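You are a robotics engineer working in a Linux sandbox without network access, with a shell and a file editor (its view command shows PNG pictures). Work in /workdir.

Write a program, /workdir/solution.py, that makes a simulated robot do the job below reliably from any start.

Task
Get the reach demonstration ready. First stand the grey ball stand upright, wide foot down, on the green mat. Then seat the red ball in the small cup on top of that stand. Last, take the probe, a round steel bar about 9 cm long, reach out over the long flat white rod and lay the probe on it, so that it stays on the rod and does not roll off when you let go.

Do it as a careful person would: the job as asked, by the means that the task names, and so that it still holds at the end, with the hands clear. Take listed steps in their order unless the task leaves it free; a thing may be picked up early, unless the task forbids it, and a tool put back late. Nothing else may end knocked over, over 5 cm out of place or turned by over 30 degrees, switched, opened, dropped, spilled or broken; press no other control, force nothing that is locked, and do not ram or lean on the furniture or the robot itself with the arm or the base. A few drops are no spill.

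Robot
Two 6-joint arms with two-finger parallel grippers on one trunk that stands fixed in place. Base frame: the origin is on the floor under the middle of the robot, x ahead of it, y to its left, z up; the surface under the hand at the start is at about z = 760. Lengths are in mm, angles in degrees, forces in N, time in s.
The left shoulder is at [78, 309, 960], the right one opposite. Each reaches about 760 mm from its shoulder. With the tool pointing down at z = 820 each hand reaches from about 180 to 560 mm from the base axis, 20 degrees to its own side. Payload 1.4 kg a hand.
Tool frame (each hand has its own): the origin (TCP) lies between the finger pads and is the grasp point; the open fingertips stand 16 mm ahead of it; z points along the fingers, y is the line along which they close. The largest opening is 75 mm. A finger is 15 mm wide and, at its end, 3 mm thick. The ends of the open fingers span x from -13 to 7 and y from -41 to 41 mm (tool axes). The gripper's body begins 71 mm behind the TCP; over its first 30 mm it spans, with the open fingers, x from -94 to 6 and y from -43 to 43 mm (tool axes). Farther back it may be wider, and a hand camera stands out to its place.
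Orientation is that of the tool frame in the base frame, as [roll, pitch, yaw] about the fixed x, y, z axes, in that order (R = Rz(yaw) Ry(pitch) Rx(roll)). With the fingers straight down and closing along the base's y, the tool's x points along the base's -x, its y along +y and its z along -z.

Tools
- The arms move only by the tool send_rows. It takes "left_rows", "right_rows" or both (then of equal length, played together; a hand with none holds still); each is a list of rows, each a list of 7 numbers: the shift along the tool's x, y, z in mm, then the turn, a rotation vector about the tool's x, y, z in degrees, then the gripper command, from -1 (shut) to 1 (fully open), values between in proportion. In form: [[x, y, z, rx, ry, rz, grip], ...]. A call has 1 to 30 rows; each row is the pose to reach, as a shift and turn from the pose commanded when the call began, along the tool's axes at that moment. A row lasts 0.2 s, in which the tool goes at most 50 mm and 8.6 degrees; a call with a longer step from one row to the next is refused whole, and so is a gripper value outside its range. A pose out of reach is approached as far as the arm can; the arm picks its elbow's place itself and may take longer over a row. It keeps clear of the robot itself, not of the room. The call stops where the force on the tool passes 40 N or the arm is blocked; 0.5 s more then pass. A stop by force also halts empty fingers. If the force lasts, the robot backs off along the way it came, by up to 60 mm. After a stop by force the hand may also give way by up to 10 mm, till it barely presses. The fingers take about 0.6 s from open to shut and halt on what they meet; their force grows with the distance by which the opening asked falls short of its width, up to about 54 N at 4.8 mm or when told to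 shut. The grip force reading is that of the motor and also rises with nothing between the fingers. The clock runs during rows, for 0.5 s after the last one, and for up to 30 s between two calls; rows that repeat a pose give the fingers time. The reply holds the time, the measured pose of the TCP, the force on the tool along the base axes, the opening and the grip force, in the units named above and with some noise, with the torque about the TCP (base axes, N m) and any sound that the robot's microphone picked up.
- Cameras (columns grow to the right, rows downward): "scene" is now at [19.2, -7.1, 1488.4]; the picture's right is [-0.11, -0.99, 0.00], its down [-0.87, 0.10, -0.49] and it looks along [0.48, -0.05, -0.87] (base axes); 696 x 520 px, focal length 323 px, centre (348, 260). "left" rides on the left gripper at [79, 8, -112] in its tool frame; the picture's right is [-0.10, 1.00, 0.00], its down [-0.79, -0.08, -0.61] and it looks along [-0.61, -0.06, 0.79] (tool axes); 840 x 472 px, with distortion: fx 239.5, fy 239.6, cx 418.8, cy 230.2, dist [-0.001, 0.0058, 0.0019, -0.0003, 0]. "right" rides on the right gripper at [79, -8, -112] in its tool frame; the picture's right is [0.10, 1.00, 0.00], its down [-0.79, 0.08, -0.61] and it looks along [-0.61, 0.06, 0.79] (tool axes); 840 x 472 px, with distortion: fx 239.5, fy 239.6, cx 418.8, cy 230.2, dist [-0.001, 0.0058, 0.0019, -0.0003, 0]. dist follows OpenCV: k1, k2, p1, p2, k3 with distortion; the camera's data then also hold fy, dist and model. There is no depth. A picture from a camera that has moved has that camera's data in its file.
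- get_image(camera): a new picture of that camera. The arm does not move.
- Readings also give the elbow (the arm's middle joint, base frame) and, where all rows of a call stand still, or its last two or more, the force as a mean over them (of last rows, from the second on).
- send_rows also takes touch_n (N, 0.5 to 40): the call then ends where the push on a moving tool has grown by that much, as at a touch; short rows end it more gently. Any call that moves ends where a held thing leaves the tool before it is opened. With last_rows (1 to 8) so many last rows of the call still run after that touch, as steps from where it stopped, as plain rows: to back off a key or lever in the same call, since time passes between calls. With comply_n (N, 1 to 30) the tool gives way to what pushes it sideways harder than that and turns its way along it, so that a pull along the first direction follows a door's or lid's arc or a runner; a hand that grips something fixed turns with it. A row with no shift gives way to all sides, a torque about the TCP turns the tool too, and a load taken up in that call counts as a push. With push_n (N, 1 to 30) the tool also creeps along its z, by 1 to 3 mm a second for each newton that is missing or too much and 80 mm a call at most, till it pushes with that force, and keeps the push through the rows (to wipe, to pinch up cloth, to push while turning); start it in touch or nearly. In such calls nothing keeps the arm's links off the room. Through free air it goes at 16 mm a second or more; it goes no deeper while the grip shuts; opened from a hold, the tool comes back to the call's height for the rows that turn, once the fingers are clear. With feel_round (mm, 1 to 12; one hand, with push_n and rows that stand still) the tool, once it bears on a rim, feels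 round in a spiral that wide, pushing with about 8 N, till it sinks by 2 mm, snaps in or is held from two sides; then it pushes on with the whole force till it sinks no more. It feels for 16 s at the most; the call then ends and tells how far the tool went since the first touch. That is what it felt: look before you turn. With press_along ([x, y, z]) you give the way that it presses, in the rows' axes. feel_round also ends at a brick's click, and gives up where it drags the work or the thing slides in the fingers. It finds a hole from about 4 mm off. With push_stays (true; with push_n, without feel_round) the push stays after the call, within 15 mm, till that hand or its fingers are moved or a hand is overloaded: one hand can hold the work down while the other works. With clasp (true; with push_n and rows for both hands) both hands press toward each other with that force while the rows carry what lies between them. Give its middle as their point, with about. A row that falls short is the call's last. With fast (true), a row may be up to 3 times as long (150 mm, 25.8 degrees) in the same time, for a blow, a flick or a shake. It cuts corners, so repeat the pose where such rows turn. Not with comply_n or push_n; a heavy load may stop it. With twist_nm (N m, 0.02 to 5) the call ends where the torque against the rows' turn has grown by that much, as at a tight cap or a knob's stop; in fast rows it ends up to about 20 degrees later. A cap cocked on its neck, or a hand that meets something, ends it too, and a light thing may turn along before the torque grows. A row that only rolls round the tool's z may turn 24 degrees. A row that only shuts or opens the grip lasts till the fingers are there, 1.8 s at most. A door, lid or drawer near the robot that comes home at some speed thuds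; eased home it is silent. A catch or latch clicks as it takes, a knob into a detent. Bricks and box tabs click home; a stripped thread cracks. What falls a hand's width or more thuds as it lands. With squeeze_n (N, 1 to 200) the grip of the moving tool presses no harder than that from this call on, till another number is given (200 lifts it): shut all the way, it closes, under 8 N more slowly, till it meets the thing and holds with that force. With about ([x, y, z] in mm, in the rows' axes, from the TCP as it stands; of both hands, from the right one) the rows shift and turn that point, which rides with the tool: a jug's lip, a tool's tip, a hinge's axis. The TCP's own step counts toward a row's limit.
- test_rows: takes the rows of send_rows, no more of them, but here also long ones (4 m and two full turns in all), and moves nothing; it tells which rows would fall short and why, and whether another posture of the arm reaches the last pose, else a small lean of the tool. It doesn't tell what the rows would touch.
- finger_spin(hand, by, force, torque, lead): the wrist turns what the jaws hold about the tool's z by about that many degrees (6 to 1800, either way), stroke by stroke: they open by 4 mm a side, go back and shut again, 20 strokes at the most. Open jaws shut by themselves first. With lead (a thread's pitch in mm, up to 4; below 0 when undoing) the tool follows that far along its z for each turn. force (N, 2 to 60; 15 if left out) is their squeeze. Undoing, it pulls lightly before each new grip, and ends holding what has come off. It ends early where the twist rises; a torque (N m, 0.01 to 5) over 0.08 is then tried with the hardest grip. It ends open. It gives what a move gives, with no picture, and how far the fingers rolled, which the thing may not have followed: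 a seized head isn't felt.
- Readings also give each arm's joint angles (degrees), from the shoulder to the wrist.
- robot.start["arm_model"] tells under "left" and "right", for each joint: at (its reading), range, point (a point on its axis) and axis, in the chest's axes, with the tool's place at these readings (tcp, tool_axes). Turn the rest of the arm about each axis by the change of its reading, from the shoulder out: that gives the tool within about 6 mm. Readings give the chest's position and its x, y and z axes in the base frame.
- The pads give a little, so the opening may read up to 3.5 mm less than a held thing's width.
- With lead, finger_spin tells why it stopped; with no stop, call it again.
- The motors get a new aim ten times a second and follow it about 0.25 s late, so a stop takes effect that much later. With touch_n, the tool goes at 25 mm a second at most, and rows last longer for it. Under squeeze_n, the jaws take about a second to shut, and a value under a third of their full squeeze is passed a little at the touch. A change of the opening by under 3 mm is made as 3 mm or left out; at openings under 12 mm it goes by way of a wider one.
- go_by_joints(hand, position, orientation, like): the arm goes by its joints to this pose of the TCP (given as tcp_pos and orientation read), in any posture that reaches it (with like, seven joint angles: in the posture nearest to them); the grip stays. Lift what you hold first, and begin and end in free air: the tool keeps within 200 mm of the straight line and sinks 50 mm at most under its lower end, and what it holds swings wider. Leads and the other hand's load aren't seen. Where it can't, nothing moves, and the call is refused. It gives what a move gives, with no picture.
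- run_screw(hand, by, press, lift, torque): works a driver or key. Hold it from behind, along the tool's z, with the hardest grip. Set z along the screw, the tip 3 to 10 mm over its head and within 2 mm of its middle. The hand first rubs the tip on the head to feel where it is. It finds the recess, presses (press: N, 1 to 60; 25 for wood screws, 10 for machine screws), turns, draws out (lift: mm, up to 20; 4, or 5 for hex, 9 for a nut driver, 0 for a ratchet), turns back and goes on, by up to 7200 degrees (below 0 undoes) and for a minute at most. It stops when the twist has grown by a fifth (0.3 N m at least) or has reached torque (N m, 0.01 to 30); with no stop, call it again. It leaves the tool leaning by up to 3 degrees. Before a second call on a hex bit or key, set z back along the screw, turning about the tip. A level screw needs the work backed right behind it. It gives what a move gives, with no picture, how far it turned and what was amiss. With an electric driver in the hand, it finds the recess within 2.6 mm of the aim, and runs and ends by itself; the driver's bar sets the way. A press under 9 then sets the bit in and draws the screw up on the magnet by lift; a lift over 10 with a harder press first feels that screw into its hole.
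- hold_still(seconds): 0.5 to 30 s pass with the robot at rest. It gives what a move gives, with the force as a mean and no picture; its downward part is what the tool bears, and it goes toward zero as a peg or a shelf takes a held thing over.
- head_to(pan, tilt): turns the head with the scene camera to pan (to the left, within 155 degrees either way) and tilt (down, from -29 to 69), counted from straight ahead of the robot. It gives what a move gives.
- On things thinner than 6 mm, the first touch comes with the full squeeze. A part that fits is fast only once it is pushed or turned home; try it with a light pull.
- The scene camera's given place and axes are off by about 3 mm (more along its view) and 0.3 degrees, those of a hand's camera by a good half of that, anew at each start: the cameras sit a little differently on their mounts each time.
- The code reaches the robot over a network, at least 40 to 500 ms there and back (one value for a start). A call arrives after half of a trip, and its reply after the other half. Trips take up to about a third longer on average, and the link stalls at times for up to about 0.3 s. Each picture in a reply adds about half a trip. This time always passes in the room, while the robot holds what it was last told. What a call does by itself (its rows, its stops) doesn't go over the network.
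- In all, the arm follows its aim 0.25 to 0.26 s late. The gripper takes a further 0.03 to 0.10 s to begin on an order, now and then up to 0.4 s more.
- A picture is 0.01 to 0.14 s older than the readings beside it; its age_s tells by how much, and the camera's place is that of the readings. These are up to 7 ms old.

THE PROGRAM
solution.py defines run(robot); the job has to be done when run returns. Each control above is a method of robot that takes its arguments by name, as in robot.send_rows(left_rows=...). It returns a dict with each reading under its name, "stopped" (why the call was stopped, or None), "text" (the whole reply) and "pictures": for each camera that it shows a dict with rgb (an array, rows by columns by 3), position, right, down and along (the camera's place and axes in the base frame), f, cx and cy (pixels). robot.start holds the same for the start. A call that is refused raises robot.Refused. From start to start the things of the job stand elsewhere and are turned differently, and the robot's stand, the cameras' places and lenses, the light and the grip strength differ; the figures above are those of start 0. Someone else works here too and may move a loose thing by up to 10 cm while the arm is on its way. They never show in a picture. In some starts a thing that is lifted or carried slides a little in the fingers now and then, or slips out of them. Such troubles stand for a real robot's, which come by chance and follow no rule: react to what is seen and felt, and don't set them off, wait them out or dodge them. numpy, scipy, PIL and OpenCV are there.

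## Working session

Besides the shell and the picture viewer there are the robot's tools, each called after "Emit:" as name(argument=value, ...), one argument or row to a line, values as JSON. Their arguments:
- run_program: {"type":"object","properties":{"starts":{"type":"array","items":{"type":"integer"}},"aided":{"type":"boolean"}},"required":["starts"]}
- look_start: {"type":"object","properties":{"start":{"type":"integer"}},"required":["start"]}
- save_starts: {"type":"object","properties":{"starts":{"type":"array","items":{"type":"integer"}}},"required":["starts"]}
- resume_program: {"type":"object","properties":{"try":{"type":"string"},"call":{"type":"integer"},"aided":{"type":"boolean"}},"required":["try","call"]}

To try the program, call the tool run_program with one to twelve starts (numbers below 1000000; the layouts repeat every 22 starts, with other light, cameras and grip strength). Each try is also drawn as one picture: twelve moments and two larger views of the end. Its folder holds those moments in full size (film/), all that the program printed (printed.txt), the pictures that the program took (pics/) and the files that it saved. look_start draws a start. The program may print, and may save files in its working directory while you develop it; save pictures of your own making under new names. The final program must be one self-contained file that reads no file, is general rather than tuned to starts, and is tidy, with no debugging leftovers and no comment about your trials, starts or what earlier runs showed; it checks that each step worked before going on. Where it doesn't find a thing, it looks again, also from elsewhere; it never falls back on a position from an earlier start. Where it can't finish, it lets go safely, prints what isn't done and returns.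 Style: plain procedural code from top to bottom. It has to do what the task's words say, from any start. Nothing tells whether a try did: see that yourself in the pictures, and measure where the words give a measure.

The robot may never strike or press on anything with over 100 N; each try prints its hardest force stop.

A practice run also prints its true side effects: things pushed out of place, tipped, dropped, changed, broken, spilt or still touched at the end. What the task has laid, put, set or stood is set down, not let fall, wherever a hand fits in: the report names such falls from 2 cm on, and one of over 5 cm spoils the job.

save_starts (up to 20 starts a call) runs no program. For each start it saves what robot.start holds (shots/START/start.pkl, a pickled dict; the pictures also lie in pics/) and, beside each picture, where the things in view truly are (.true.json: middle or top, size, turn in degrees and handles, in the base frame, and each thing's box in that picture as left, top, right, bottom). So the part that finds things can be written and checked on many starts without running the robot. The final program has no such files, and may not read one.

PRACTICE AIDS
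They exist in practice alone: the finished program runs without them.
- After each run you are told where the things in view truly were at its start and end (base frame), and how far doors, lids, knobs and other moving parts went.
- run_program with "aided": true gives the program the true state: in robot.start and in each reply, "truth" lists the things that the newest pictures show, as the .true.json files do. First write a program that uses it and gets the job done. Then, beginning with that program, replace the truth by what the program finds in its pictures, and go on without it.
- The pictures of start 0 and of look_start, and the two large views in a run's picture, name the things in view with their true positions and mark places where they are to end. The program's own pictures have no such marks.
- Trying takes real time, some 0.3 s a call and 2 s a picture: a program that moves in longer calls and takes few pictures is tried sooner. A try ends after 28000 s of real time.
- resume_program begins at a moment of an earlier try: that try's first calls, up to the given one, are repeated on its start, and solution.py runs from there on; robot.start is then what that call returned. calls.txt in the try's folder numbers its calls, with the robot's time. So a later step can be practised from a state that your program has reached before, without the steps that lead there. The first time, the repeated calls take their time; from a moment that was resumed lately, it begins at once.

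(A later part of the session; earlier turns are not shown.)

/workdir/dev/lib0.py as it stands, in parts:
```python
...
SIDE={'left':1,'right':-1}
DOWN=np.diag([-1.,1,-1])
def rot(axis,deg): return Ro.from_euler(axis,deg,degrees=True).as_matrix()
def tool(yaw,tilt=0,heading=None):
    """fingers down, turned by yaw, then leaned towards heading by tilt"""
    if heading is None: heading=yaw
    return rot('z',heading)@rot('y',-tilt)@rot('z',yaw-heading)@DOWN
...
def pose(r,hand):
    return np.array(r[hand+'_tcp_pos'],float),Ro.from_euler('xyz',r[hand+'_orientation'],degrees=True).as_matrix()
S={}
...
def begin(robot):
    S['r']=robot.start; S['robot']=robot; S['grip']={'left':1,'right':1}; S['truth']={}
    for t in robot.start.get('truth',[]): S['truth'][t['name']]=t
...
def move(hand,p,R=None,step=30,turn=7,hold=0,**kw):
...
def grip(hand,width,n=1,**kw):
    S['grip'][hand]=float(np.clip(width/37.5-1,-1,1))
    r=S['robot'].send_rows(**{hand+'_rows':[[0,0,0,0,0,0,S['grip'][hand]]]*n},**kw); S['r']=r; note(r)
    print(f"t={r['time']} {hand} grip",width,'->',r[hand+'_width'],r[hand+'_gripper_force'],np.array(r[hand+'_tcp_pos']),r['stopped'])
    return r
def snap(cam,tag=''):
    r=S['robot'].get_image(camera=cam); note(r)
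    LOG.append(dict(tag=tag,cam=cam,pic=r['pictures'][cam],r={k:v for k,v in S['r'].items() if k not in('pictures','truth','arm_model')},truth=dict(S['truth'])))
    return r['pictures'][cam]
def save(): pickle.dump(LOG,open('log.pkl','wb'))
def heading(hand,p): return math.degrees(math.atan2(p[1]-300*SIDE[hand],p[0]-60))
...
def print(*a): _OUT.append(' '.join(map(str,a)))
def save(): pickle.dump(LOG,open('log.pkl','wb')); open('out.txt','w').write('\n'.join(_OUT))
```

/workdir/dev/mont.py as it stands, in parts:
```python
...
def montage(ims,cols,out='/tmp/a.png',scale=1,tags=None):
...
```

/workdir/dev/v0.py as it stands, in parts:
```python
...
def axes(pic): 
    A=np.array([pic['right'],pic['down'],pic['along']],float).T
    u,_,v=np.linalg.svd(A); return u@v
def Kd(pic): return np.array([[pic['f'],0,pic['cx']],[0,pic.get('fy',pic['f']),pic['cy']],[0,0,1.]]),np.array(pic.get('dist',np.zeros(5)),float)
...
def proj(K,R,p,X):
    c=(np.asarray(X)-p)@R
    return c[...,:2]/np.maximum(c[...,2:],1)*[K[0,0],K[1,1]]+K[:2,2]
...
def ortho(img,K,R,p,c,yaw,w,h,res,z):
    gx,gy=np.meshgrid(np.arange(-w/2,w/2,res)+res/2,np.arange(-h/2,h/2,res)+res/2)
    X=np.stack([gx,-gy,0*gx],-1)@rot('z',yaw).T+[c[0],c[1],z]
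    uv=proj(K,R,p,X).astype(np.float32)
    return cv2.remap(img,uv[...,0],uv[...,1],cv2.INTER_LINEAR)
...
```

Emit:
run_program(
  starts=[1,12],
)

```text
start 1: the program crashed; ended at 40 s after 41 calls; force stops 0; side effects: none; picture: runs/007_start1/film.png
truly, at the start (base frame, mm): grey ball stand middle [389.0, 200.0, 793.0], turned -90.0 degrees; green grid mat middle [636.0, 60.0, 761.0], turned -90.0 degrees; red ball middle [547.0, 38.0, 775.0], turned 64.0 degrees; ball stand cup top [387.0, 200.0, 819.0], turned -90.0 degrees; steel probe middle [452.0, -170.0, 768.0], turned 41.0 degrees; white rod middle [274.0, -72.0, 764.0], turned -93.0 degrees; paper letter x middle [498.0, 287.0, 762.0], turned -90.0 degrees; esc key middle [407.0, -399.0, 793.0], slid to -0.0 (shut 0.0, open 3.0); media web key middle [435.0, -390.0, 793.0], slid to -0.0 (shut 0.0, open 1.0); grave key middle [387.0, -409.0, 791.0], slid to -0.0 (shut 0.0, open 3.0); tab key middle [372.0, -422.0, 790.0], slid to -0.0 (shut 0.0, open 3.0); media mail key middle [443.0, -407.0, 793.0], slid to -0.0 (shut 0.0, open 1.0); caps key middle [356.0, -432.0, 788.0], slid to -0.0 (shut 0.0, open 3.0); one key middle [396.0, -426.0, 791.0], slid to -0.0 (shut 0.0, open 3.0); shift key middle [342.0, -445.0, 787.0], slid to -0.0 (shut 0.0, open 3.0); ctrl key middle [321.0, -447.0, 785.0], slid to -0.0 (shut 0.0, open 3.0)
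truly, at the end (base frame, mm): grey ball stand middle [389.0, 200.0, 793.0], turned -90.0 degrees; green grid mat middle [636.0, 60.0, 761.0], turned -90.0 degrees; red ball middle [547.0, 38.0, 775.0], turned 64.0 degrees; ball stand cup top [387.0, 200.0, 819.0], turned -90.0 degrees; steel probe middle [452.0, -170.0, 768.0], turned 41.0 degrees; white rod middle [274.0, -72.0, 764.0], turned -93.0 degrees; aluminium profile post middle [678.0, -114.0, 840.0], turned -88.0 degrees; black notched shim middle [672.0, 99.0, 764.0], turned -90.0 degrees; black notched shim middle [755.0, 99.0, 764.0], turned -90.0 degrees; media web key middle [435.0, -390.0, 793.0], slid to -0.0 (shut 0.0, open 1.0); media mail key middle [443.0, -407.0, 793.0], slid to -0.0 (shut 0.0, open 1.0); esc key middle [407.0, -399.0, 793.0], slid to -0.0 (shut 0.0, open 3.0); media find key middle [452.0, -424.0, 793.0], slid to -0.0 (shut 0.0, open 1.0); grave key middle [387.0, -409.0, 791.0], slid to -0.0 (shut 0.0, open 3.0); one key middle [396.0, -426.0, 791.0], slid to -0.0 (shut 0.0, open 3.0); tab key middle [372.0, -422.0, 790.0], slid to -0.0 (shut 0.0, open 3.0)
truly, parts that move: esc key slides from 0 (shut) to 3 (open) mm: -0 at the start, -0 to -0 on the way, -0 at the end; media web key slides from 0 (shut) to 1 (open) mm: -0 at the start, -0 to -0 on the way, -0 at the end; grave key slides from 0 (shut) to 3 (open) mm: -0 at the start, -0 to -0 on the way, -0 at the end; tab key slides from 0 (shut) to 3 (open) mm: -0 at the start, -0 to -0 on the way, -0 at the end; media mail key slides from 0 (shut) to 1 (open) mm: -0 at the start, -0 to -0 on the way, -0 at the end; caps key slides from 0 (shut) to 3 (open) mm: -0 at the start, -0 to -0 on the way, -0 at the end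; one key slides from 0 (shut) to 3 (open) mm: -0 at the start, -0 to -0 on the way, -0 at the end; shift key slides from 0 (shut) to 3 (open) mm: -0 at the start, -0 to -0 on the way, -0 at the end
Traceback (most recent call last):
  File "solution.py", line 89, in run
    to(q0+m*rng.uniform(-2.5,2.5,7),n=[1,3,6][k%3],tag='rand%d'%[1,3,6][k%3])
    ~~^^^^^^^^^^^^^^^^^^^^^^^^^^^^^^^^^^^^^^^^^^^^^^^^^^^^^^^^^^^^^^^^^^^^^^^
  File "solution.py", line 83, in to
    r=robot.send_rows(**{h+'_rows':rows}); qc[:]=q
Refused: row 1 steps farther than a row can; nothing moved

start 12: the program crashed; ended at 53 s after 41 calls; force stops 0; side effects: none; picture: runs/007_start12/film.png
truly, at the start (base frame, mm): grey ball stand middle [389.0, 150.0, 793.0], turned -90.0 degrees; green grid mat middle [636.0, 10.0, 761.0], turned -90.0 degrees; red ball middle [465.0, -57.0, 775.0], turned 30.0 degrees; ball stand cup top [387.0, 150.0, 819.0], turned -90.0 degrees; steel probe middle [509.0, -212.0, 768.0], turned 170.0 degrees; white rod middle [270.0, -76.0, 764.0], turned 106.0 degrees; blue cube middle [520.0, 600.0, 775.0], turned -79.0 degrees; esc key middle [407.0, -449.0, 793.0], slid to -0.0 (shut 0.0, open 3.0); media web key middle [435.0, -440.0, 793.0], slid to -0.0 (shut 0.0, open 1.0); grave key middle [387.0, -459.0, 791.0], slid to -0.0 (shut 0.0, open 3.0); paper letter x middle [498.0, 237.0, 762.0], turned -90.0 degrees; tab key middle [372.0, -472.0, 790.0], slid to -0.0 (shut 0.0, open 3.0); media mail key middle [443.0, -457.0, 793.0], slid to -0.0 (shut 0.0, open 1.0); yellow ball middle [603.0, 480.0, 777.0], turned -90.0 degrees; yellow cube middle [540.0, 655.0, 775.0], turned -88.0 degrees; caps key middle [356.0, -482.0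, 788.0], slid to -0.0 (shut 0.0, open 3.0)
truly, at the end (base frame, mm): grey ball stand middle [389.0, 150.0, 793.0], turned -90.0 degrees; green grid mat middle [636.0, 10.0, 761.0], turned -90.0 degrees; red ball middle [465.0, -57.0, 775.0], turned 30.0 degrees; ball stand cup top [387.0, 150.0, 819.0], turned -90.0 degrees; steel probe middle [509.0, -212.0, 768.0], turned 170.0 degrees; white rod middle [270.0, -76.0, 764.0], turned 106.0 degrees; aluminium profile post middle [678.0, -164.0, 840.0], turned -88.0 degrees; black notched shim middle [672.0, 49.0, 764.0], turned -90.0 degrees; black notched shim middle [755.0, 49.0, 764.0], turned -90.0 degrees; paper letter x middle [498.0, 237.0, 762.0], turned -90.0 degrees; blue cube middle [520.0, 600.0, 775.0], turned -79.0 degrees; media web key middle [435.0, -440.0, 793.0], slid to -0.0 (shut 0.0, open 1.0); media mail key middle [443.0, -457.0, 793.0], slid to -0.0 (shut 0.0, open 1.0); esc key middle [407.0, -449.0, 793.0], slid to -0.0 (shut 0.0, open 3.0); media find key middle [452.0, -474.0, 793.0], slid to -0.0 (shut 0.0, open 1.0); yellow cube middle [540.0, 655.0, 775.0], turned -88.0 degrees
truly, parts that move: esc key slides from 0 (shut) to 3 (open) mm: -0 at the start, -0 to -0 on the way, -0 at the end; media web key slides from 0 (shut) to 1 (open) mm: -0 at the start, -0 to -0 on the way, -0 at the end; grave key slides from 0 (shut) to 3 (open) mm: -0 at the start, -0 to -0 on the way, -0 at the end; tab key slides from 0 (shut) to 3 (open) mm: -0 at the start, -0 to -0 on the way, -0 at the end; media mail key slides from 0 (shut) to 1 (open) mm: -0 at the start, -0 to -0 on the way, -0 at the end; caps key slides from 0 (shut) to 3 (open) mm: -0 at the start, -0 to -0 on the way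, -0 at the end; one key slides from 0 (shut) to 3 (open) mm: -0 at the start, -0 to -0 on the way, -0 at the end; shift key slides from 0 (shut) to 3 (open) mm: -0 at the start, -0 to -0 on the way, -0 at the end
Traceback (most recent call last):
  File "solution.py", line 89, in run
    to(q0+m*rng.uniform(-2.5,2.5,7),n=[1,3,6][k%3],tag='rand%d'%[1,3,6][k%3])
    ~~^^^^^^^^^^^^^^^^^^^^^^^^^^^^^^^^^^^^^^^^^^^^^^^^^^^^^^^^^^^^^^^^^^^^^^^
  File "solution.py", line 83, in to
    r=robot.send_rows(**{h+'_rows':rows}); qc[:]=q
Refused: row 1 steps farther than a row can; nothing moved
```

```bash
cd /workdir/dev; sed -i 's/rng.uniform(-2.5,2.5,7),n=\[1,3,6\]\[k%3\],tag=.rand%d.%\[1,3,6\]\[k%3\]/rng.uniform(-1.7,1.7,7),n=[2,4,8][k%3],tag="rand%d"%[2,4,8][k%3]/' e3.py; cat lib0.py e3.py > ../solution.py; grep -n uniform e3.py
```

```text
21:            to(q0+m*rng.uniform(-1.7,1.7,7),n=[2,4,8][k%3],tag="rand%d"%[2,4,8][k%3])
```

Emit:
run_program(
  starts=[1],
  aided=true,
)

```text
start 1: the program ran to its end; ended at 161 s after 132 calls; force stops 0; side effects: none; picture: runs/008_start1/film.png
truly, at the start (base frame, mm): grey ball stand middle [389.0, 200.0, 793.0], turned -90.0 degrees; green grid mat middle [636.0, 60.0, 761.0], turned -90.0 degrees; red ball middle [547.0, 38.0, 775.0], turned 64.0 degrees; ball stand cup top [387.0, 200.0, 819.0], turned -90.0 degrees; steel probe middle [452.0, -170.0, 768.0], turned 41.0 degrees; white rod middle [274.0, -72.0, 764.0], turned -93.0 degrees; paper letter x middle [498.0, 287.0, 762.0], turned -90.0 degrees; esc key middle [407.0, -399.0, 793.0], slid to -0.0 (shut 0.0, open 3.0); media web key middle [435.0, -390.0, 793.0], slid to -0.0 (shut 0.0, open 1.0); grave key middle [387.0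, -409.0, 791.0], slid to -0.0 (shut 0.0, open 3.0); tab key middle [372.0, -422.0, 790.0], slid to -0.0 (shut 0.0, open 3.0); media mail key middle [443.0, -407.0, 793.0], slid to -0.0 (shut 0.0, open 1.0); caps key middle [356.0, -432.0, 788.0], slid to -0.0 (shut 0.0, open 3.0); one key middle [396.0, -426.0, 791.0], slid to -0.0 (shut 0.0, open 3.0); shift key middle [342.0, -445.0, 787.0], slid to -0.0 (shut 0.0, open 3.0); ctrl key middle [321.0, -447.0, 785.0], slid to -0.0 (shut 0.0, open 3.0)
truly, at the end (base frame, mm): grey ball stand middle [389.0, 200.0, 793.0], turned -90.0 degrees; green grid mat middle [636.0, 60.0, 761.0], turned -90.0 degrees; red ball middle [547.0, 38.0, 775.0], turned 64.0 degrees; ball stand cup top [387.0, 200.0, 819.0], turned -90.0 degrees; steel probe middle [452.0, -170.0, 768.0], turned 41.0 degrees; white rod middle [274.0, -72.0, 764.0], turned -93.0 degrees; ctrl key middle [321.0, -447.0, 785.0], slid to -0.0 (shut 0.0, open 3.0); fn key middle [333.0, -471.0, 785.0], slid to -0.0 (shut 0.0, open 3.0); shift key middle [342.0, -445.0, 787.0], slid to -0.0 (shut 0.0, open 3.0); alt key middle [344.0, -492.0, 785.0], slid to -0.0 (shut 0.0, open 3.0); letter z key middle [355.0, -473.0, 787.0], slid to -0.0 (shut 0.0, open 3.0); caps key middle [356.0, -432.0, 788.0], slid to -0.0 (shut 0.0, open 3.0); letter x key middle [364.0, -490.0, 787.0], slid to -0.0 (shut 0.0, open 3.0); letter a key middle [368.0, -456.0, 788.0], slid to -0.0 (shut 0.0, open 3.0); letter s key middle [377.0, -473.0, 788.0], slid to -0.0 (shut 0.0, open 3.0); tab key middle [372.0, -422.0, 790.0], slid to -0.0 (shut 0.0, open 3.0)
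truly, parts that move: esc key slides from 0 (shut) to 3 (open) mm: -0 at the start, -0 to -0 on the way, -0 at the end; media web key slides from 0 (shut) to 1 (open) mm: -0 at the start, -0 to -0 on the way, -0 at the end; grave key slides from 0 (shut) to 3 (open) mm: -0 at the start, -0 to -0 on the way, -0 at the end; tab key slides from 0 (shut) to 3 (open) mm: -0 at the start, -0 to -0 on the way, -0 at the end; media mail key slides from 0 (shut) to 1 (open) mm: -0 at the start, -0 to -0 on the way, -0 at the end; caps key slides from 0 (shut) to 3 (open) mm: -0 at the start, -0 to -0 on the way, -0 at the end; one key slides from 0 (shut) to 3 (open) mm: -0 at the start, -0 to -0 on the way, -0 at the end; shift key slides from 0 (shut) to 3 (open) mm: -0 at the start, -0 to -0 on the way, -0 at the end
```

```bash
cd /workdir/dev; cat > a3.py <<'E'
import pickle,numpy as np,glob
np.set_printoptions(precision=2,suppress=True,linewidth=170,sign=' ',floatmode='fixed')
L=pickle.load(open(sorted(glob.glob('../runs/*_start1/log.pkl'))[-1],'rb'))
i=[0,1,3,4,5,6];last=None
for k,(h,tag,qc,q,t,ps,F) in enumerate(L):
    if last is not None and (h=='right' or tag!='sweep'): print(h[0],tag.ljust(5),'dc',(qc-last[0])[i],'dq',(q-last[1])[i],'e',(qc-q)[i])
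    last=(qc,q)
E
python3 a3.py | sed 's/0\././g' | head -84
```

```text
r hold  dc [ .00  .00  .00  .00  .00  .00] dq [-.30  .00 -.10  .00 -.10  .00] e [ .00  .82 -.36  .54  .10  .10]
r sweep dc [ .30  .30 -.30  .30  .30  .30] dq [ .10  .50 -.40  .60  .00  .10] e [ .20  .62 -.26  .24  .40  .30]
r sweep dc [ .30  .30 -.30  .30  .30  .30] dq [ .20  .10 -.20  .50  .50  .40] e [ .30  .82 -.36  .04  .20  .20]
r sweep dc [ .30  .30 -.30  .30  .30  .30] dq [ .30  .00 -.10  .00  .10  .20] e [ .30  1.12 -.56  .34  .40  .30]
r sweep dc [ .30  .30 -.30  .30  .30  .30] dq [ .40  .70 -.50  .40  .20  .10] e [ .20  .72 -.36  .24  .50  .50]
r sweep dc [ .30  .30 -.30  .30  .30  .30] dq [ .30  .40 -.70  .70  .40  .50] e [ .20  .62  .04 -.16  .40  .30]
r sweep dc [ .30  .30 -.30  .30  .30  .30] dq [ .20  .10  .00 -.10  .10  .20] e [ .30  .82 -.26  .24  .60  .40]
r sweep dc [ .30  .30 -.30  .30  .30  .30] dq [ .40  .30 -.20  .40  .50  .60] e [ .20  .82 -.36  .14  .40  .10]
r sweep dc [ .30  .30 -.30  .30  .30  .30] dq [ .30  .60 -.90  .80  .10  .10] e [ .20  .52  .24 -.36  .60  .30]
r sweep dc [-.30 -.30  .30 -.30 -.30 -.30] dq [-.10  .00  .10 -.40  .00  .00] e [ .00  .22  .44 -.26  .30  .00]
r sweep dc [-.30 -.30  .30 -.30 -.30 -.30] dq [-.20  .00  .30 -.20 -.10 -.10] e [-.10 -.08  .44 -.36  .10 -.20]
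r sweep dc [-.30 -.30  .30 -.30 -.30 -.30] dq [-.10  .00  .00 -.10  .00 -.10] e [-.30 -.38  .74 -.56 -.20 -.40]
r sweep dc [-.30 -.30  .30 -.30 -.30 -.30] dq [-.40  .00  .00 -.10 -.30 -.10] e [-.20 -.68  1.04 -.76 -.20 -.60]
r sweep dc [-.30 -.30  .30 -.30 -.30 -.30] dq [-.20 -.20  1.40 -1.10 -.10 -.60] e [-.30 -.78 -.06  .04 -.40 -.30]
r sweep dc [-.30 -.30  .30 -.30 -.30 -.30] dq [-.40 -.10  .00 -.10 -.40 -.50] e [-.20 -.98  .24 -.16 -.30 -.10]
r sweep dc [-.30 -.30  .30 -.30 -.30 -.30] dq [-.20  .00  .00  .00 -.10  .00] e [-.30 -1.28  .54 -.46 -.50 -.40]
r sweep dc [-.30 -.30  .30 -.30 -.30 -.30] dq [-.40 -.70  .90 -.90 -.50 -.50] e [-.20 -.88 -.06  .14 -.30 -.20]
r sweep dc [-.30 -.30  .30 -.30 -.30 -.30] dq [-.20 -.10  .00  .00 -.20 -.30] e [-.30 -1.08  .24 -.16 -.40 -.20]
r sweep dc [-.30 -.30  .30 -.30 -.30 -.30] dq [-.20 -.10  .00  .20  .00 -.10] e [-.40 -1.28  .54 -.66 -.70 -.40]
r sweep dc [-.30 -.30  .30 -.30 -.30 -.30] dq [-.40 -.50  .80 -.90 -.50 -.50] e [-.30 -1.08  .04 -.06 -.50 -.20]
r sweep dc [-.30 -.30  .30 -.30 -.30 -.30] dq [-.30 -.10 -.30  .30 -.20 -.30] e [-.30 -1.28  .64 -.66 -.60 -.20]
r sweep dc [-.30 -.30  .30 -.30 -.30 -.30] dq [-.40 -.90  1.30 -1.20 -.50 -.50] e [-.20 -.68 -.36  .24 -.40 -.00]
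r sweep dc [-.30 -.30  .30 -.30 -.30 -.30] dq [-.30  .00  .00  .10 -.20  .00] e [-.20 -.98 -.06 -.16 -.50 -.30]
r sweep dc [-.30 -.30  .30 -.30 -.30 -.30] dq [-.30 -.50  .50 -.80 -.60 -.50] e [-.20 -.78 -.26  .34 -.20 -.10]
r sweep dc [-.30 -.30  .30 -.30 -.30 -.30] dq [-.30  .00 -.30  .50  .00 -.10] e [-.20 -1.08  .34 -.46 -.50 -.30]
r sweep dc [ .30  .30 -.30  .30  .30  .30] dq [ .10 -.10  .10 -.20  .00  .00] e [ .00 -.68 -.06  .04 -.20  .00]
r sweep dc [ .30  .30 -.30  .30  .30  .30] dq [ .10  .10  .10 -.10  .00  .10] e [ .20 -.48 -.46  .44  .10  .20]
r sweep dc [ .30  .30 -.30  .30  .30  .30] dq [ .20 -.10 -.90  1.00  .10  .00] e [ .30 -.08  .14 -.26  .30  .50]
r sweep dc [ .30  .30 -.30  .30  .30  .30] dq [ .40  .10  .00  .10  .50  .60] e [ .20  .12 -.16 -.06  .10  .20]
r sweep dc [ .30  .30 -.30  .30  .30  .30] dq [ .20 -.10  .10 -.20  .00  .10] e [ .30  .52 -.56  .44  .40  .40]
r sweep dc [ .30  .30 -.30  .30  .30  .30] dq [ .30  .30 -.50  .60  .40  .50] e [ .30  .52 -.36  .14  .30  .20]
r sweep dc [ .30  .30 -.30  .30  .30  .30] dq [ .30  .00 -.20  .10  .10  .10] e [ .30  .82 -.46  .34  .50  .40]
r sweep dc [ .30  .30 -.30  .30  .30  .30] dq [ .40  .50 -.60  .60  .60  .60] e [ .20  .62 -.16  .04  .20  .10]
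r rand2 dc [ .47 -.78  1.64  1.07  1.40  .36] dq [ .40  .10  1.20  1.10  1.20  .20] e [ .27 -.26  .28  .01  .40  .26]
r hold  dc [ .00  .00  .00  .00  .00  .00] dq [ .00  .00  .00  .00  .00  .00] e [ .27 -.26  .28  .01  .40  .26]
r rand4 dc [ .31  .93 -2.72 -2.76 -.19 -1.95] dq [ .40  .30 -2.40 -2.40  .30 -1.50] e [ .18  .37 -.04 -.35 -.08 -.19]
r rand8 dc [ .00 -1.25  .93  1.01 -1.48 -.02] dq [ .10 -.20  1.10  .50 -1.20  .00] e [ .08 -.68 -.20  .16 -.36 -.20]
r rand2 dc [-2.06  1.68 -.25  .29  1.95  3.24] dq [-1.70  .30 -.60  .50  1.40  2.70] e [-.28  .70  .14 -.05  .19  .33]
r rand4 dc [ 1.91 -.07  .77 -.85 -.94 -1.55] dq [ 1.50  .10  .40 -.40 -.30 -1.10] e [ .13  .53  .51 -.50 -.45 -.11]
r rand8 dc [-1.28 -.56 -1.85  .76 -.51 -.69] dq [-.90  .10 -.80  .00 -.70 -.60] e [-.24 -.13 -.54  .26 -.26 -.21]
r hold  dc [ .00  .00  .00  .00  .00  .00] dq [-.10 -.10 -.10  .00  .00  .00] e [-.14 -.03 -.44  .26 -.26 -.21]
r rand2 dc [ .97 -.50  .15 -.44  .18 -.81] dq [ .40 -.10  .40 -.70 -.10 -.60] e [ .42 -.43 -.69  .52  .02 -.41]
r rand4 dc [ .81  1.53  .05 -.57 -.98  .23] dq [ 1.10  .20 -.10 -.20 -.40 -.10] e [ .13  .90 -.54  .14 -.56 -.09]
r rand8 dc [-1.30  .03  2.80  1.18 -.47 -.20] dq [-1.00  .50  1.90  1.30 -.80 -.30] e [-.17  .43  .36  .02 -.23  .01]
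r rand2 dc [ .44 -1.69 -.50  1.83  .57  .05] dq [ .20 -.10 -.10  1.80  .10  .00] e [ .07 -1.16 -.04  .05  .24  .06]
r rand4 dc [ .17  2.14 -2.57 -1.50  .20  1.75] dq [ .20  .80 -3.30 -.90  .30  1.70] e [ .04  .17  .69 -.56  .15  .11]
r hold  dc [ .00  .00  .00  .00  .00  .00] dq [ .00  .00  .00  .00 -.10  .00] e [ .04  .17  .69 -.56  .25  .11]
r rand8 dc [ 1.24  .07  .67 -.01  .35  .56] dq [ 1.10  .10  1.20 -.20  .20  .60] e [ .18  .15  .16 -.37  .40  .07]
r rand2 dc [-1.97 -.73 -.59 -1.30  .68  .48] dq [-1.50 -.10 -.20 -1.20  .80  .40] e [-.29 -.48 -.23 -.47  .28  .15]
r rand4 dc [ 1.88 -2.45 -.17  2.86 -1.97  .15] dq [ 1.40 -1.90 -.10  2.40 -1.20  .30] e [ .19 -1.03 -.30 -.00 -.49  .01]
r rand8 dc [-.27  2.75  2.55 -.53  2.63 -2.40] dq [-.10  .80  2.60 -.90  1.90 -2.20] e [ .03  .92 -.35  .37  .24 -.20]
r rand2 dc [-1.19 -1.29  .65 -.24 -1.05 -.81] dq [-.80 -.10  .40 -.10 -.20 -.60] e [-.37 -.27 -.10  .23 -.61 -.40]
r hold  dc [ .00  .00  .00  .00  .00  .00] dq [ .00  .00  .00  .00  .00  .00] e [-.37 -.27 -.10  .23 -.61 -.40]
r rand4 dc [ .61 -1.45 -1.61  .67 -1.86  2.76] dq [ .20 -.90 -.80  .60 -2.20  1.80] e [ .05 -.83 -.91  .30 -.28  .56]
r rand8 dc [-2.22  1.12 -1.54 -1.25  .66 -2.04] dq [-2.00  .00 -1.80 -1.30  .30 -1.40] e [-.17  .29 -.65  .35  .08 -.08]
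r rand2 dc [ 2.79 -.40  2.30  .08  1.00  1.93] dq [ 2.40  .10  1.80  .10  .70  1.60] e [ .22 -.21 -.14  .34  .38  .25]
r rand4 dc [-1.11  .21 -1.80  .14  1.38 -1.50] dq [-.80 -.10 -1.30  .30  1.30 -1.10] e [-.09  .10 -.64  .17  .46 -.14]
r rand8 dc [-.03  1.04  2.29 -.75 -.17 -1.11] dq [ .00  .50  1.70 -.70  .20 -1.00] e [-.12  .64 -.06  .12  .09 -.25]
r hold  dc [ .00  .00  .00  .00  .00  .00] dq [ .00  .00  .00  .00  .00  .00] e [-.12  .64 -.06  .12  .09 -.25]
r rand2 dc [ .92 -.61  .46 -.14 -2.83  2.07] dq [ .50 -.10  .00  .40 -2.30  1.70] e [ .30  .13  .40 -.42 -.43  .12]
r rand4 dc [-1.87  .98 -.40  1.70 -.07 -.92] dq [-1.30  .30  .70  .90 -.20 -.60] e [-.27  .81 -.69  .38 -.30 -.21]
r rand8 dc [ .53 -.73 -2.21 -1.89  .72  1.64] dq [ .10  .10 -2.30 -1.50  .40  1.10] e [ .16 -.02 -.60 -.01  .02  .33]
r rand2 dc [ 1.54  .07 -.75  .02 -.30  .06] dq [ 1.60  .00 -.20 -.50  .00  .30] e [ .10  .06 -1.15  .52 -.28  .09]
l go    dc [ -6.71 -2.45  29.86  18.86   1.08  -1.29] dq [ -6.60 -21.20  29.30  18.80   .70  -1.40] e [-.01  .81 -.58  .58  .10  .20]
l hold  dc [ .00  .00  .00  .00  .00  .00] dq [ .00  .00  .00  .00 -.10  .00] e [-.01  .81 -.58  .58  .20  .20]
l rand2 dc [ 1.06  .57 -1.45  .84  1.23 -.86] dq [ 1.20  .90 -1.90  1.10  1.10 -.30] e [ .25  .48 -.33  .22  .53 -.16]
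l hold  dc [ .00  .00  .00  .00  .00  .00] dq [ .00  .00  .00  .00  .10  .00] e [ .25  .48 -.33  .22  .43 -.16]
l rand4 dc [-2.28  .01  2.58 -1.20  .17  1.07] dq [-1.80  .10  1.90 -.80  .30  .50] e [-.23  .39  .35 -.18  .29  .41]
l rand8 dc [ 1.49 -1.62 -1.21 -1.04  .24  .03] dq [ .90 -.50 -.40 -1.00  .50  .40] e [ .36 -.73 -.46 -.22  .04  .04]
l rand2 dc [-1.94  1.97 -.23  .78 -2.70  .34] dq [-1.30  .60 -.30  .40 -2.30  .40] e [-.29  .63 -.39  .16 -.36 -.01]
l rand4 dc [ .64 -.66 -1.27 -.84  1.06  .24] dq [ .30  .10 -.80 -.70  .50  .10] e [ .05 -.13 -.86  .02  .20  .13]
l rand8 dc [-.06 -.64  .80  .05 -.36  .44] dq [-.10 -.10  .00  .10 -.10  .30] e [ .09 -.67 -.05 -.03 -.06  .27]
l hold  dc [ .00  .00  .00  .00  .00  .00] dq [ .10  .00  .00 -.10  .00  .10] e [-.01 -.67 -.05  .07 -.06  .17]
l rand2 dc [ 1.00  1.78 -.64  .13 -1.09 -2.73] dq [ 1.00  .40 -.20  .10 -.80 -2.00] e [-.00  .71 -.50  .11 -.35 -.56]
l rand4 dc [ 1.35 -.95  2.56  1.86  .83  2.18] dq [ 1.20 -.10  2.30  1.40  .40  1.40] e [ .14 -.14 -.24  .57  .08  .22]
l rand8 dc [-1.39 -.43  .24 -.32 -.41  .33] dq [-.80  .00  .00  .40 -.10  .60] e [-.45 -.57  .00 -.16 -.23 -.05]
l rand2 dc [ .10  1.64 -2.96  .76  .97  .02] dq [-.10  .40 -2.40  .50  .30 -.10] e [-.25  .67 -.56  .10  .44  .07]
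l rand4 dc [ .39 -1.13  3.05  .12 -.34 -1.66] dq [ .10 -.10  2.50  .00  .00 -1.40] e [ .04 -.36 -.01  .22  .10 -.19]
l hold  dc [ .00  .00  .00  .00  .00  .00] dq [ .00  .00  .00  .10  .00  .00] e [ .04 -.36 -.01  .12  .10 -.19]
l rand8 dc [ 1.33  .43 -1.22  .14 -1.00  1.30] dq [ 1.20  .10 -1.00  .30 -.60  .80] e [ .17 -.04 -.22 -.04 -.30  .31]
l rand2 dc [-.70  .06 -1.27 -2.22  .94 -.99] dq [-.30 -.10 -1.10 -1.90  .50 -.50] e [-.23  .13 -.39 -.36  .13 -.18]
l rand4 dc [-.84 -2.33  2.71  1.76  1.66 -.95] dq [-.80 -1.40  2.00  1.20  1.60 -.70] e [-.27 -.81  .31  .21  .20 -.43]
l rand8 dc [ .55  2.41 -2.87 -1.09  .43  2.84] dq [ .20  1.20 -2.40 -.60  .40  1.70] e [ .08  .40 -.15 -.28  .23  .71]
l rand2 dc [-.68 -.23  1.25  1.49 -.95 -2.31] dq [-.40  .00  .70  1.00 -.40 -1.40] e [-.20  .17  .40  .21 -.31 -.20]
```

```bash
cd /workdir/dev; cat > e4.py <<'E'
def run(robot):
    begin(robot)
    for h in SIDE: move(h,[230,480*SIDE[h],1000],tool(35*SIDE[h]))
    S['r']=robot.head_to(pan=0,tilt=58)
    snap('scene','survey')
    def go(h,p,R):
        try: S['r']=robot.go_by_joints(hand=h,position=list(p),orientation=list(Ro.from_matrix(R).as_euler('xyz',degrees=True))); return True
        except robot.Refused as e: print(e); return False
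    z=np.array([0.,1,0]); 
    for roll in (0,90):
        for w in (75,36):
            R=rot('z',75)@rot('y',-75)@rot('z',roll)@DOWN
            go('right',[200,120,1200],R); grip('right',w); snap('scene',f'roll {roll} {w}'); snap('right',f'own {w}')
    go('right',[230,-480,1000],tool(-35))
    T=S['truth']
    for h,name in (('left','grey ball stand'),('right','steel probe'),('right','white rod')):
        c=np.array(T[name]['centre'],float); grip(h,75)
        hd=heading(h,c)
        if name=='grey ball stand': views=[(tool(hd,0),[30,0,70]),(tool(hd,25),[50,0,65]),(tool(hd,25),[0,0,50])]
        elif name=='steel probe': views=[(tool(hd,35),[60,0,40]),(tool(hd,35),[20,0,40])]
        else: c+=[0,-170,0]; hd=heading(h,c); views=[(tool(hd,30),[60,0,40]),(tool(hd,30),[0,0,40])]
        move(h,c+[0,0,150],views[0][0])
        for R,d in views:
            p=c+rot('z',hd)@d; move(h,p+[0,0,15],R); move(h,p,R); snap(h,name)
        move(h,c+[0,0,150]); move(h,[230,480*SIDE[h],1000],tool(35*SIDE[h]))
    save()
E
cat lib0.py e4.py > ../solution.py
```

```text
(no output)
```

Emit:
run_program(
  starts=[13],
  aided=true,
)

```text
start 13: the program ran to its end; ended at 76 s after 54 calls; force stops 0; side effects: none; picture: runs/009_start13/film.png
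truly, at the start (base frame, mm): grey ball stand middle [439.0, 200.0, 793.0], turned -90.0 degrees; green grid mat middle [686.0, 60.0, 761.0], turned -90.0 degrees; red ball middle [613.0, 148.0, 775.0], turned -119.0 degrees; ball stand cup top [437.0, 200.0, 819.0], turned -90.0 degrees; steel probe middle [422.0, -298.0, 768.0], turned 147.0 degrees; white rod middle [295.0, 19.0, 764.0], turned 91.0 degrees; paper letter x middle [548.0, 287.0, 762.0], turned -90.0 degrees; grave key middle [437.0, -409.0, 791.0], slid to -0.0 (shut 0.0, open 3.0); esc key middle [457.0, -399.0, 793.0], slid to -0.0 (shut 0.0, open 3.0); tab key middle [422.0, -422.0, 790.0], slid to -0.0 (shut 0.0, open 3.0); media web key middle [485.0, -390.0, 793.0], slid to -0.0 (shut 0.0, open 1.0); caps key middle [406.0, -432.0, 788.0], slid to -0.0 (shut 0.0, open 3.0); ctrl key middle [371.0, -447.0, 785.0], slid to -0.0 (shut 0.0, open 3.0); shift key middle [392.0, -445.0, 787.0], slid to -0.0 (shut 0.0, open 3.0); one key middle [446.0, -426.0, 791.0], slid to -0.0 (shut 0.0, open 3.0); media mail key middle [493.0, -407.0, 793.0], slid to -0.0 (shut 0.0, open 1.0)
truly, at the end (base frame, mm): grey ball stand middle [439.0, 200.0, 793.0], turned -90.0 degrees; green grid mat middle [686.0, 60.0, 761.0], turned -90.0 degrees; red ball middle [613.0, 148.0, 775.0], turned -119.0 degrees; ball stand cup top [437.0, 200.0, 819.0], turned -90.0 degrees; steel probe middle [422.0, -298.0, 768.0], turned 147.0 degrees; white rod middle [295.0, 19.0, 764.0], turned 91.0 degrees; ctrl key middle [371.0, -447.0, 785.0], slid to -0.0 (shut 0.0, open 3.0); fn key middle [383.0, -471.0, 785.0], slid to -0.0 (shut 0.0, open 3.0); shift key middle [392.0, -445.0, 787.0], slid to -0.0 (shut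 0.0, open 3.0); alt key middle [394.0, -492.0, 785.0], slid to -0.0 (shut 0.0, open 3.0); letter z key middle [405.0, -473.0, 787.0], slid to -0.0 (shut 0.0, open 3.0); caps key middle [406.0, -432.0, 788.0], slid to -0.0 (shut 0.0, open 3.0); letter x key middle [414.0, -490.0, 787.0], slid to -0.0 (shut 0.0, open 3.0); letter a key middle [418.0, -456.0, 788.0], slid to -0.0 (shut 0.0, open 3.0); letter s key middle [427.0, -473.0, 788.0], slid to -0.0 (shut 0.0, open 3.0); letter c key middle [423.0, -507.0, 787.0], slid to -0.0 (shut 0.0, open 3.0)
truly, parts that move: grave key slides from 0 (shut) to 3 (open) mm: -0 at the start, -0 to -0 on the way, -0 at the end; esc key slides from 0 (shut) to 3 (open) mm: -0 at the start, -0 to -0 on the way, -0 at the end; tab key slides from 0 (shut) to 3 (open) mm: -0 at the start, -0 to -0 on the way, -0 at the end; media web key slides from 0 (shut) to 1 (open) mm: -0 at the start, -0 to -0 on the way, -0 at the end; caps key slides from 0 (shut) to 3 (open) mm: -0 at the start, -0 to -0 on the way, -0 at the end; ctrl key slides from 0 (shut) to 3 (open) mm: -0 at the start, -0 to -0 on the way, -0 at the end; shift key slides from 0 (shut) to 3 (open) mm: -0 at the start, -0 to -0 on the way, -0 at the end; one key slides from 0 (shut) to 3 (open) mm: -0 at the start, -0 to -0 on the way, -0 at the end
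```

```bash
cd /workdir/dev; cat > a4.py <<'E'
from v0 import *; from mont import *; import glob
L=pickle.load(open(sorted(glob.glob('../runs/*_start13/log.pkl'))[-1],'rb'))
ims=[];tags=[]
for l in L:
    if l['tag'].startswith('roll'):
        p,R=pose(l['r'],'right'); pic=l['pic'];K,_=Kd(pic)
        a=0 if ' 90 ' in l['tag'] else 1
        v=np.array(pic['position'])-p; print(l['tag'],p,R.T@v)
        g,zz=np.meshgrid(np.arange(-150,150,.6),np.arange(-300,40,.6))
        X=np.zeros(g.shape+(3,));X[...,a]=g;X[...,2]=zz
        if a==1: X[...,0]=-25
        uv=proj(K,axes(pic),np.array(pic['position']),X@R.T+p).astype(np.float32)
        im=cv2.remap(pic['rgb'],uv[...,0],uv[...,1],cv2.INTER_CUBIC); im=(255*(im/255.)**.6).astype(np.uint8)
        for t in range(-150,150,50): cv2.line(im,(int((t+150)/.6),0),(int((t+150)/.6),600),(255,0,0) if t else (0,255,0),1)
        for t in range(-300,40,50): cv2.line(im,(0,int((t+300)/.6)),(600,int((t+300)/.6)),(255,0,0) if t else (0,255,0),1)
        ims.append(im);tags.append(l['tag'])
montage(ims,4,tags=tags)
M=[l for l in L if l['tag'] in('grey ball stand','steel probe','white rod')]
montage([l['pic']['rgb'][0:260,210:630] for l in M],4,'/tmp/b.png',1.2)
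E
python3 a4.py
```

```text
roll 0 75 [ 201.   120.9 1191.1] [-240.9  142.3 -242. ]
roll 0 36 [ 200.9  121.1 1195.3] [-240.7  141.  -237.7]
roll 90 75 [ 201.2  121.4 1197.4] [-141.1 -240.5 -235.6]
roll 90 36 [ 201.2  121.4 1197.2] [-141.6 -240.5 -235.6]
```

View /tmp/a.png

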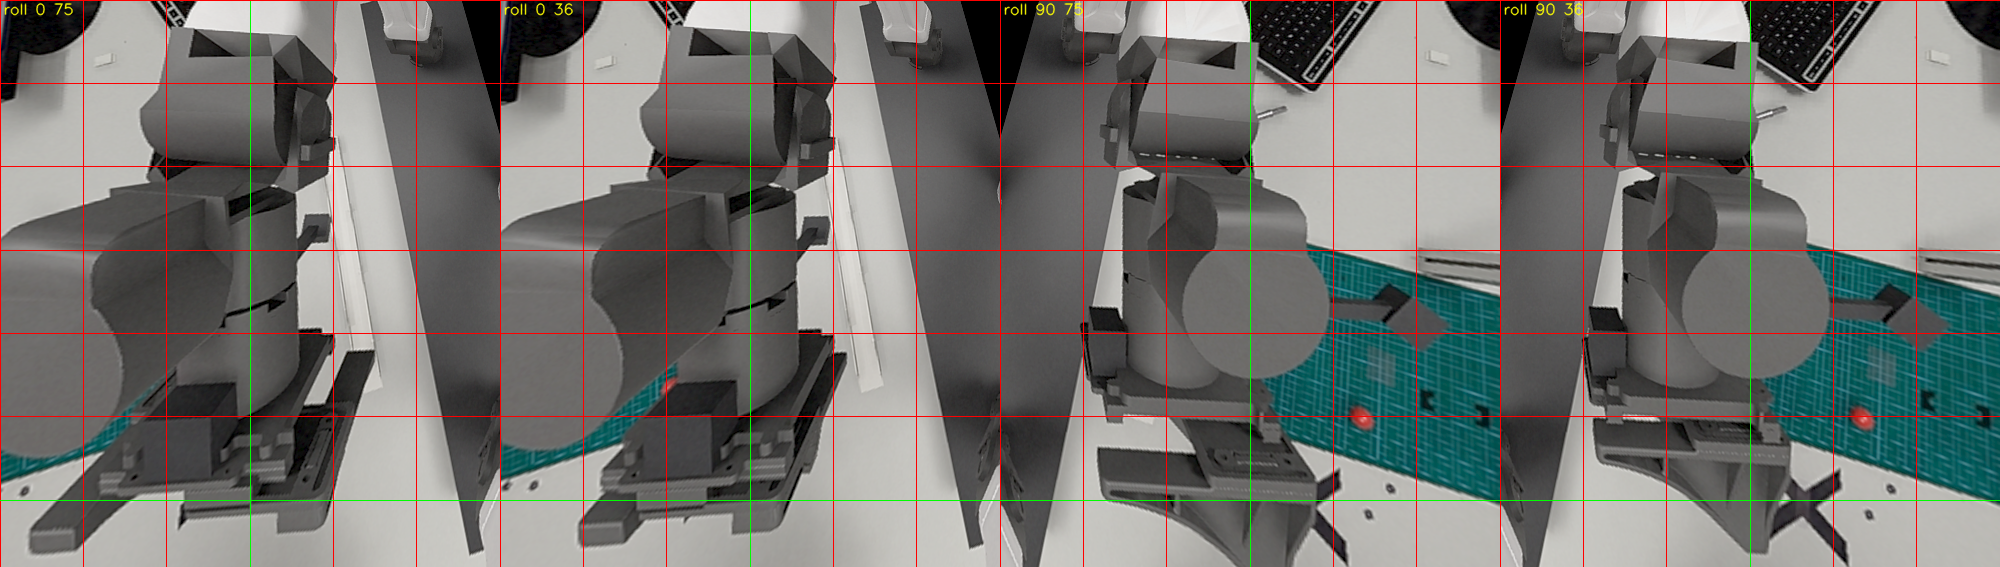

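View /tmp/b.png

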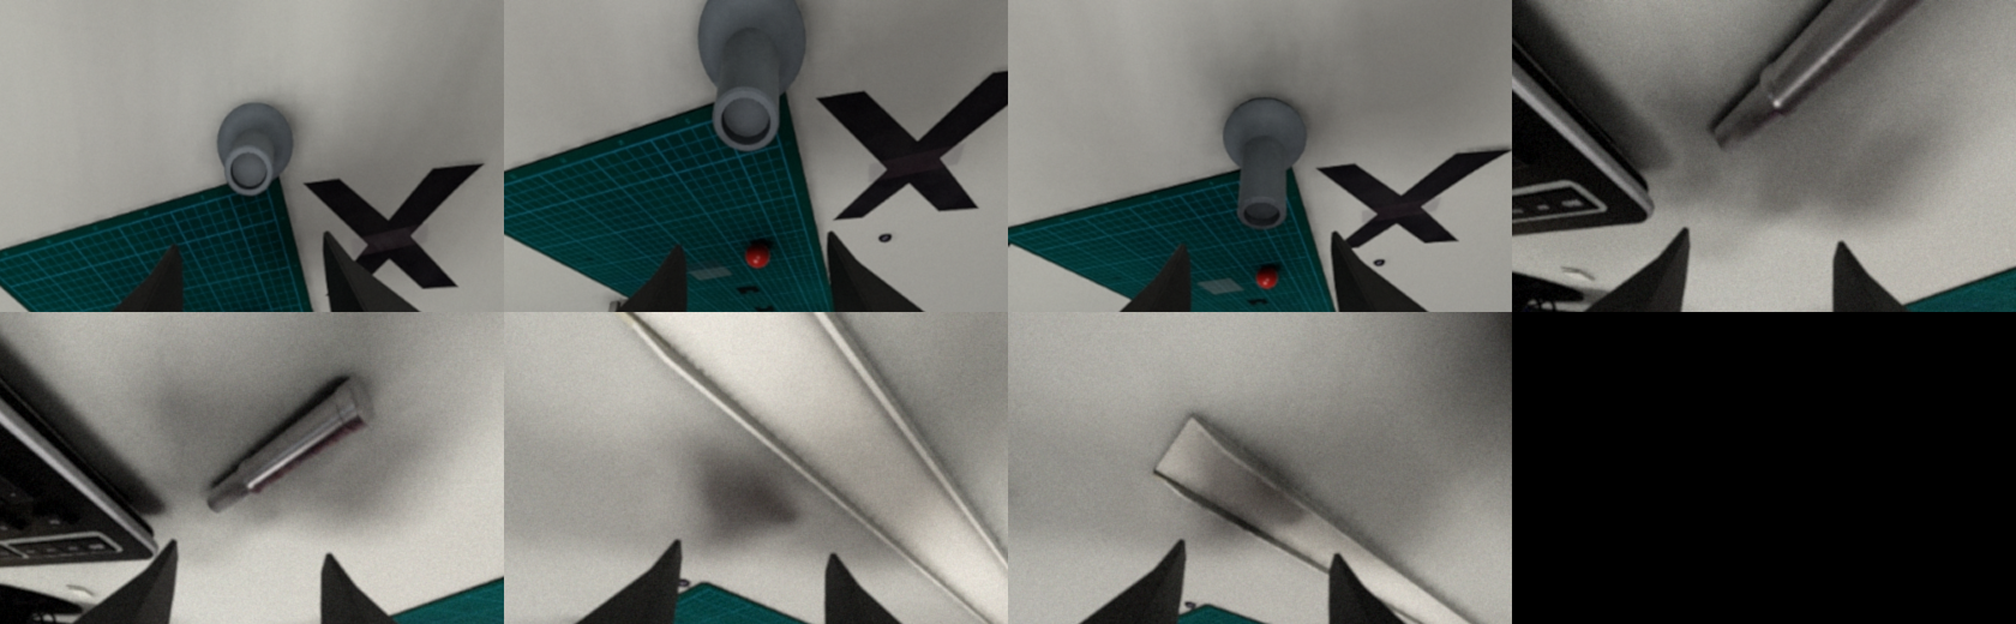

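```bash
cd /workdir/dev; cat > a5.py <<'E'
from v0 import *; from mont import *; import glob
ims=[]
for f in ('006_start5','006_start1','006_start12','009_start13'):
    l=pickle.load(open(f'../runs/{f}/log.pkl','rb'))[0]; pic=l['pic']
    ims.append(ortho(pic['rgb'],Kd(pic)[0],axes(pic),np.array(pic['position']),[520,0],-90,1300,800,1.4,760))
montage(ims,2)
E
python3 a5.py
```

```text
(no output)
```

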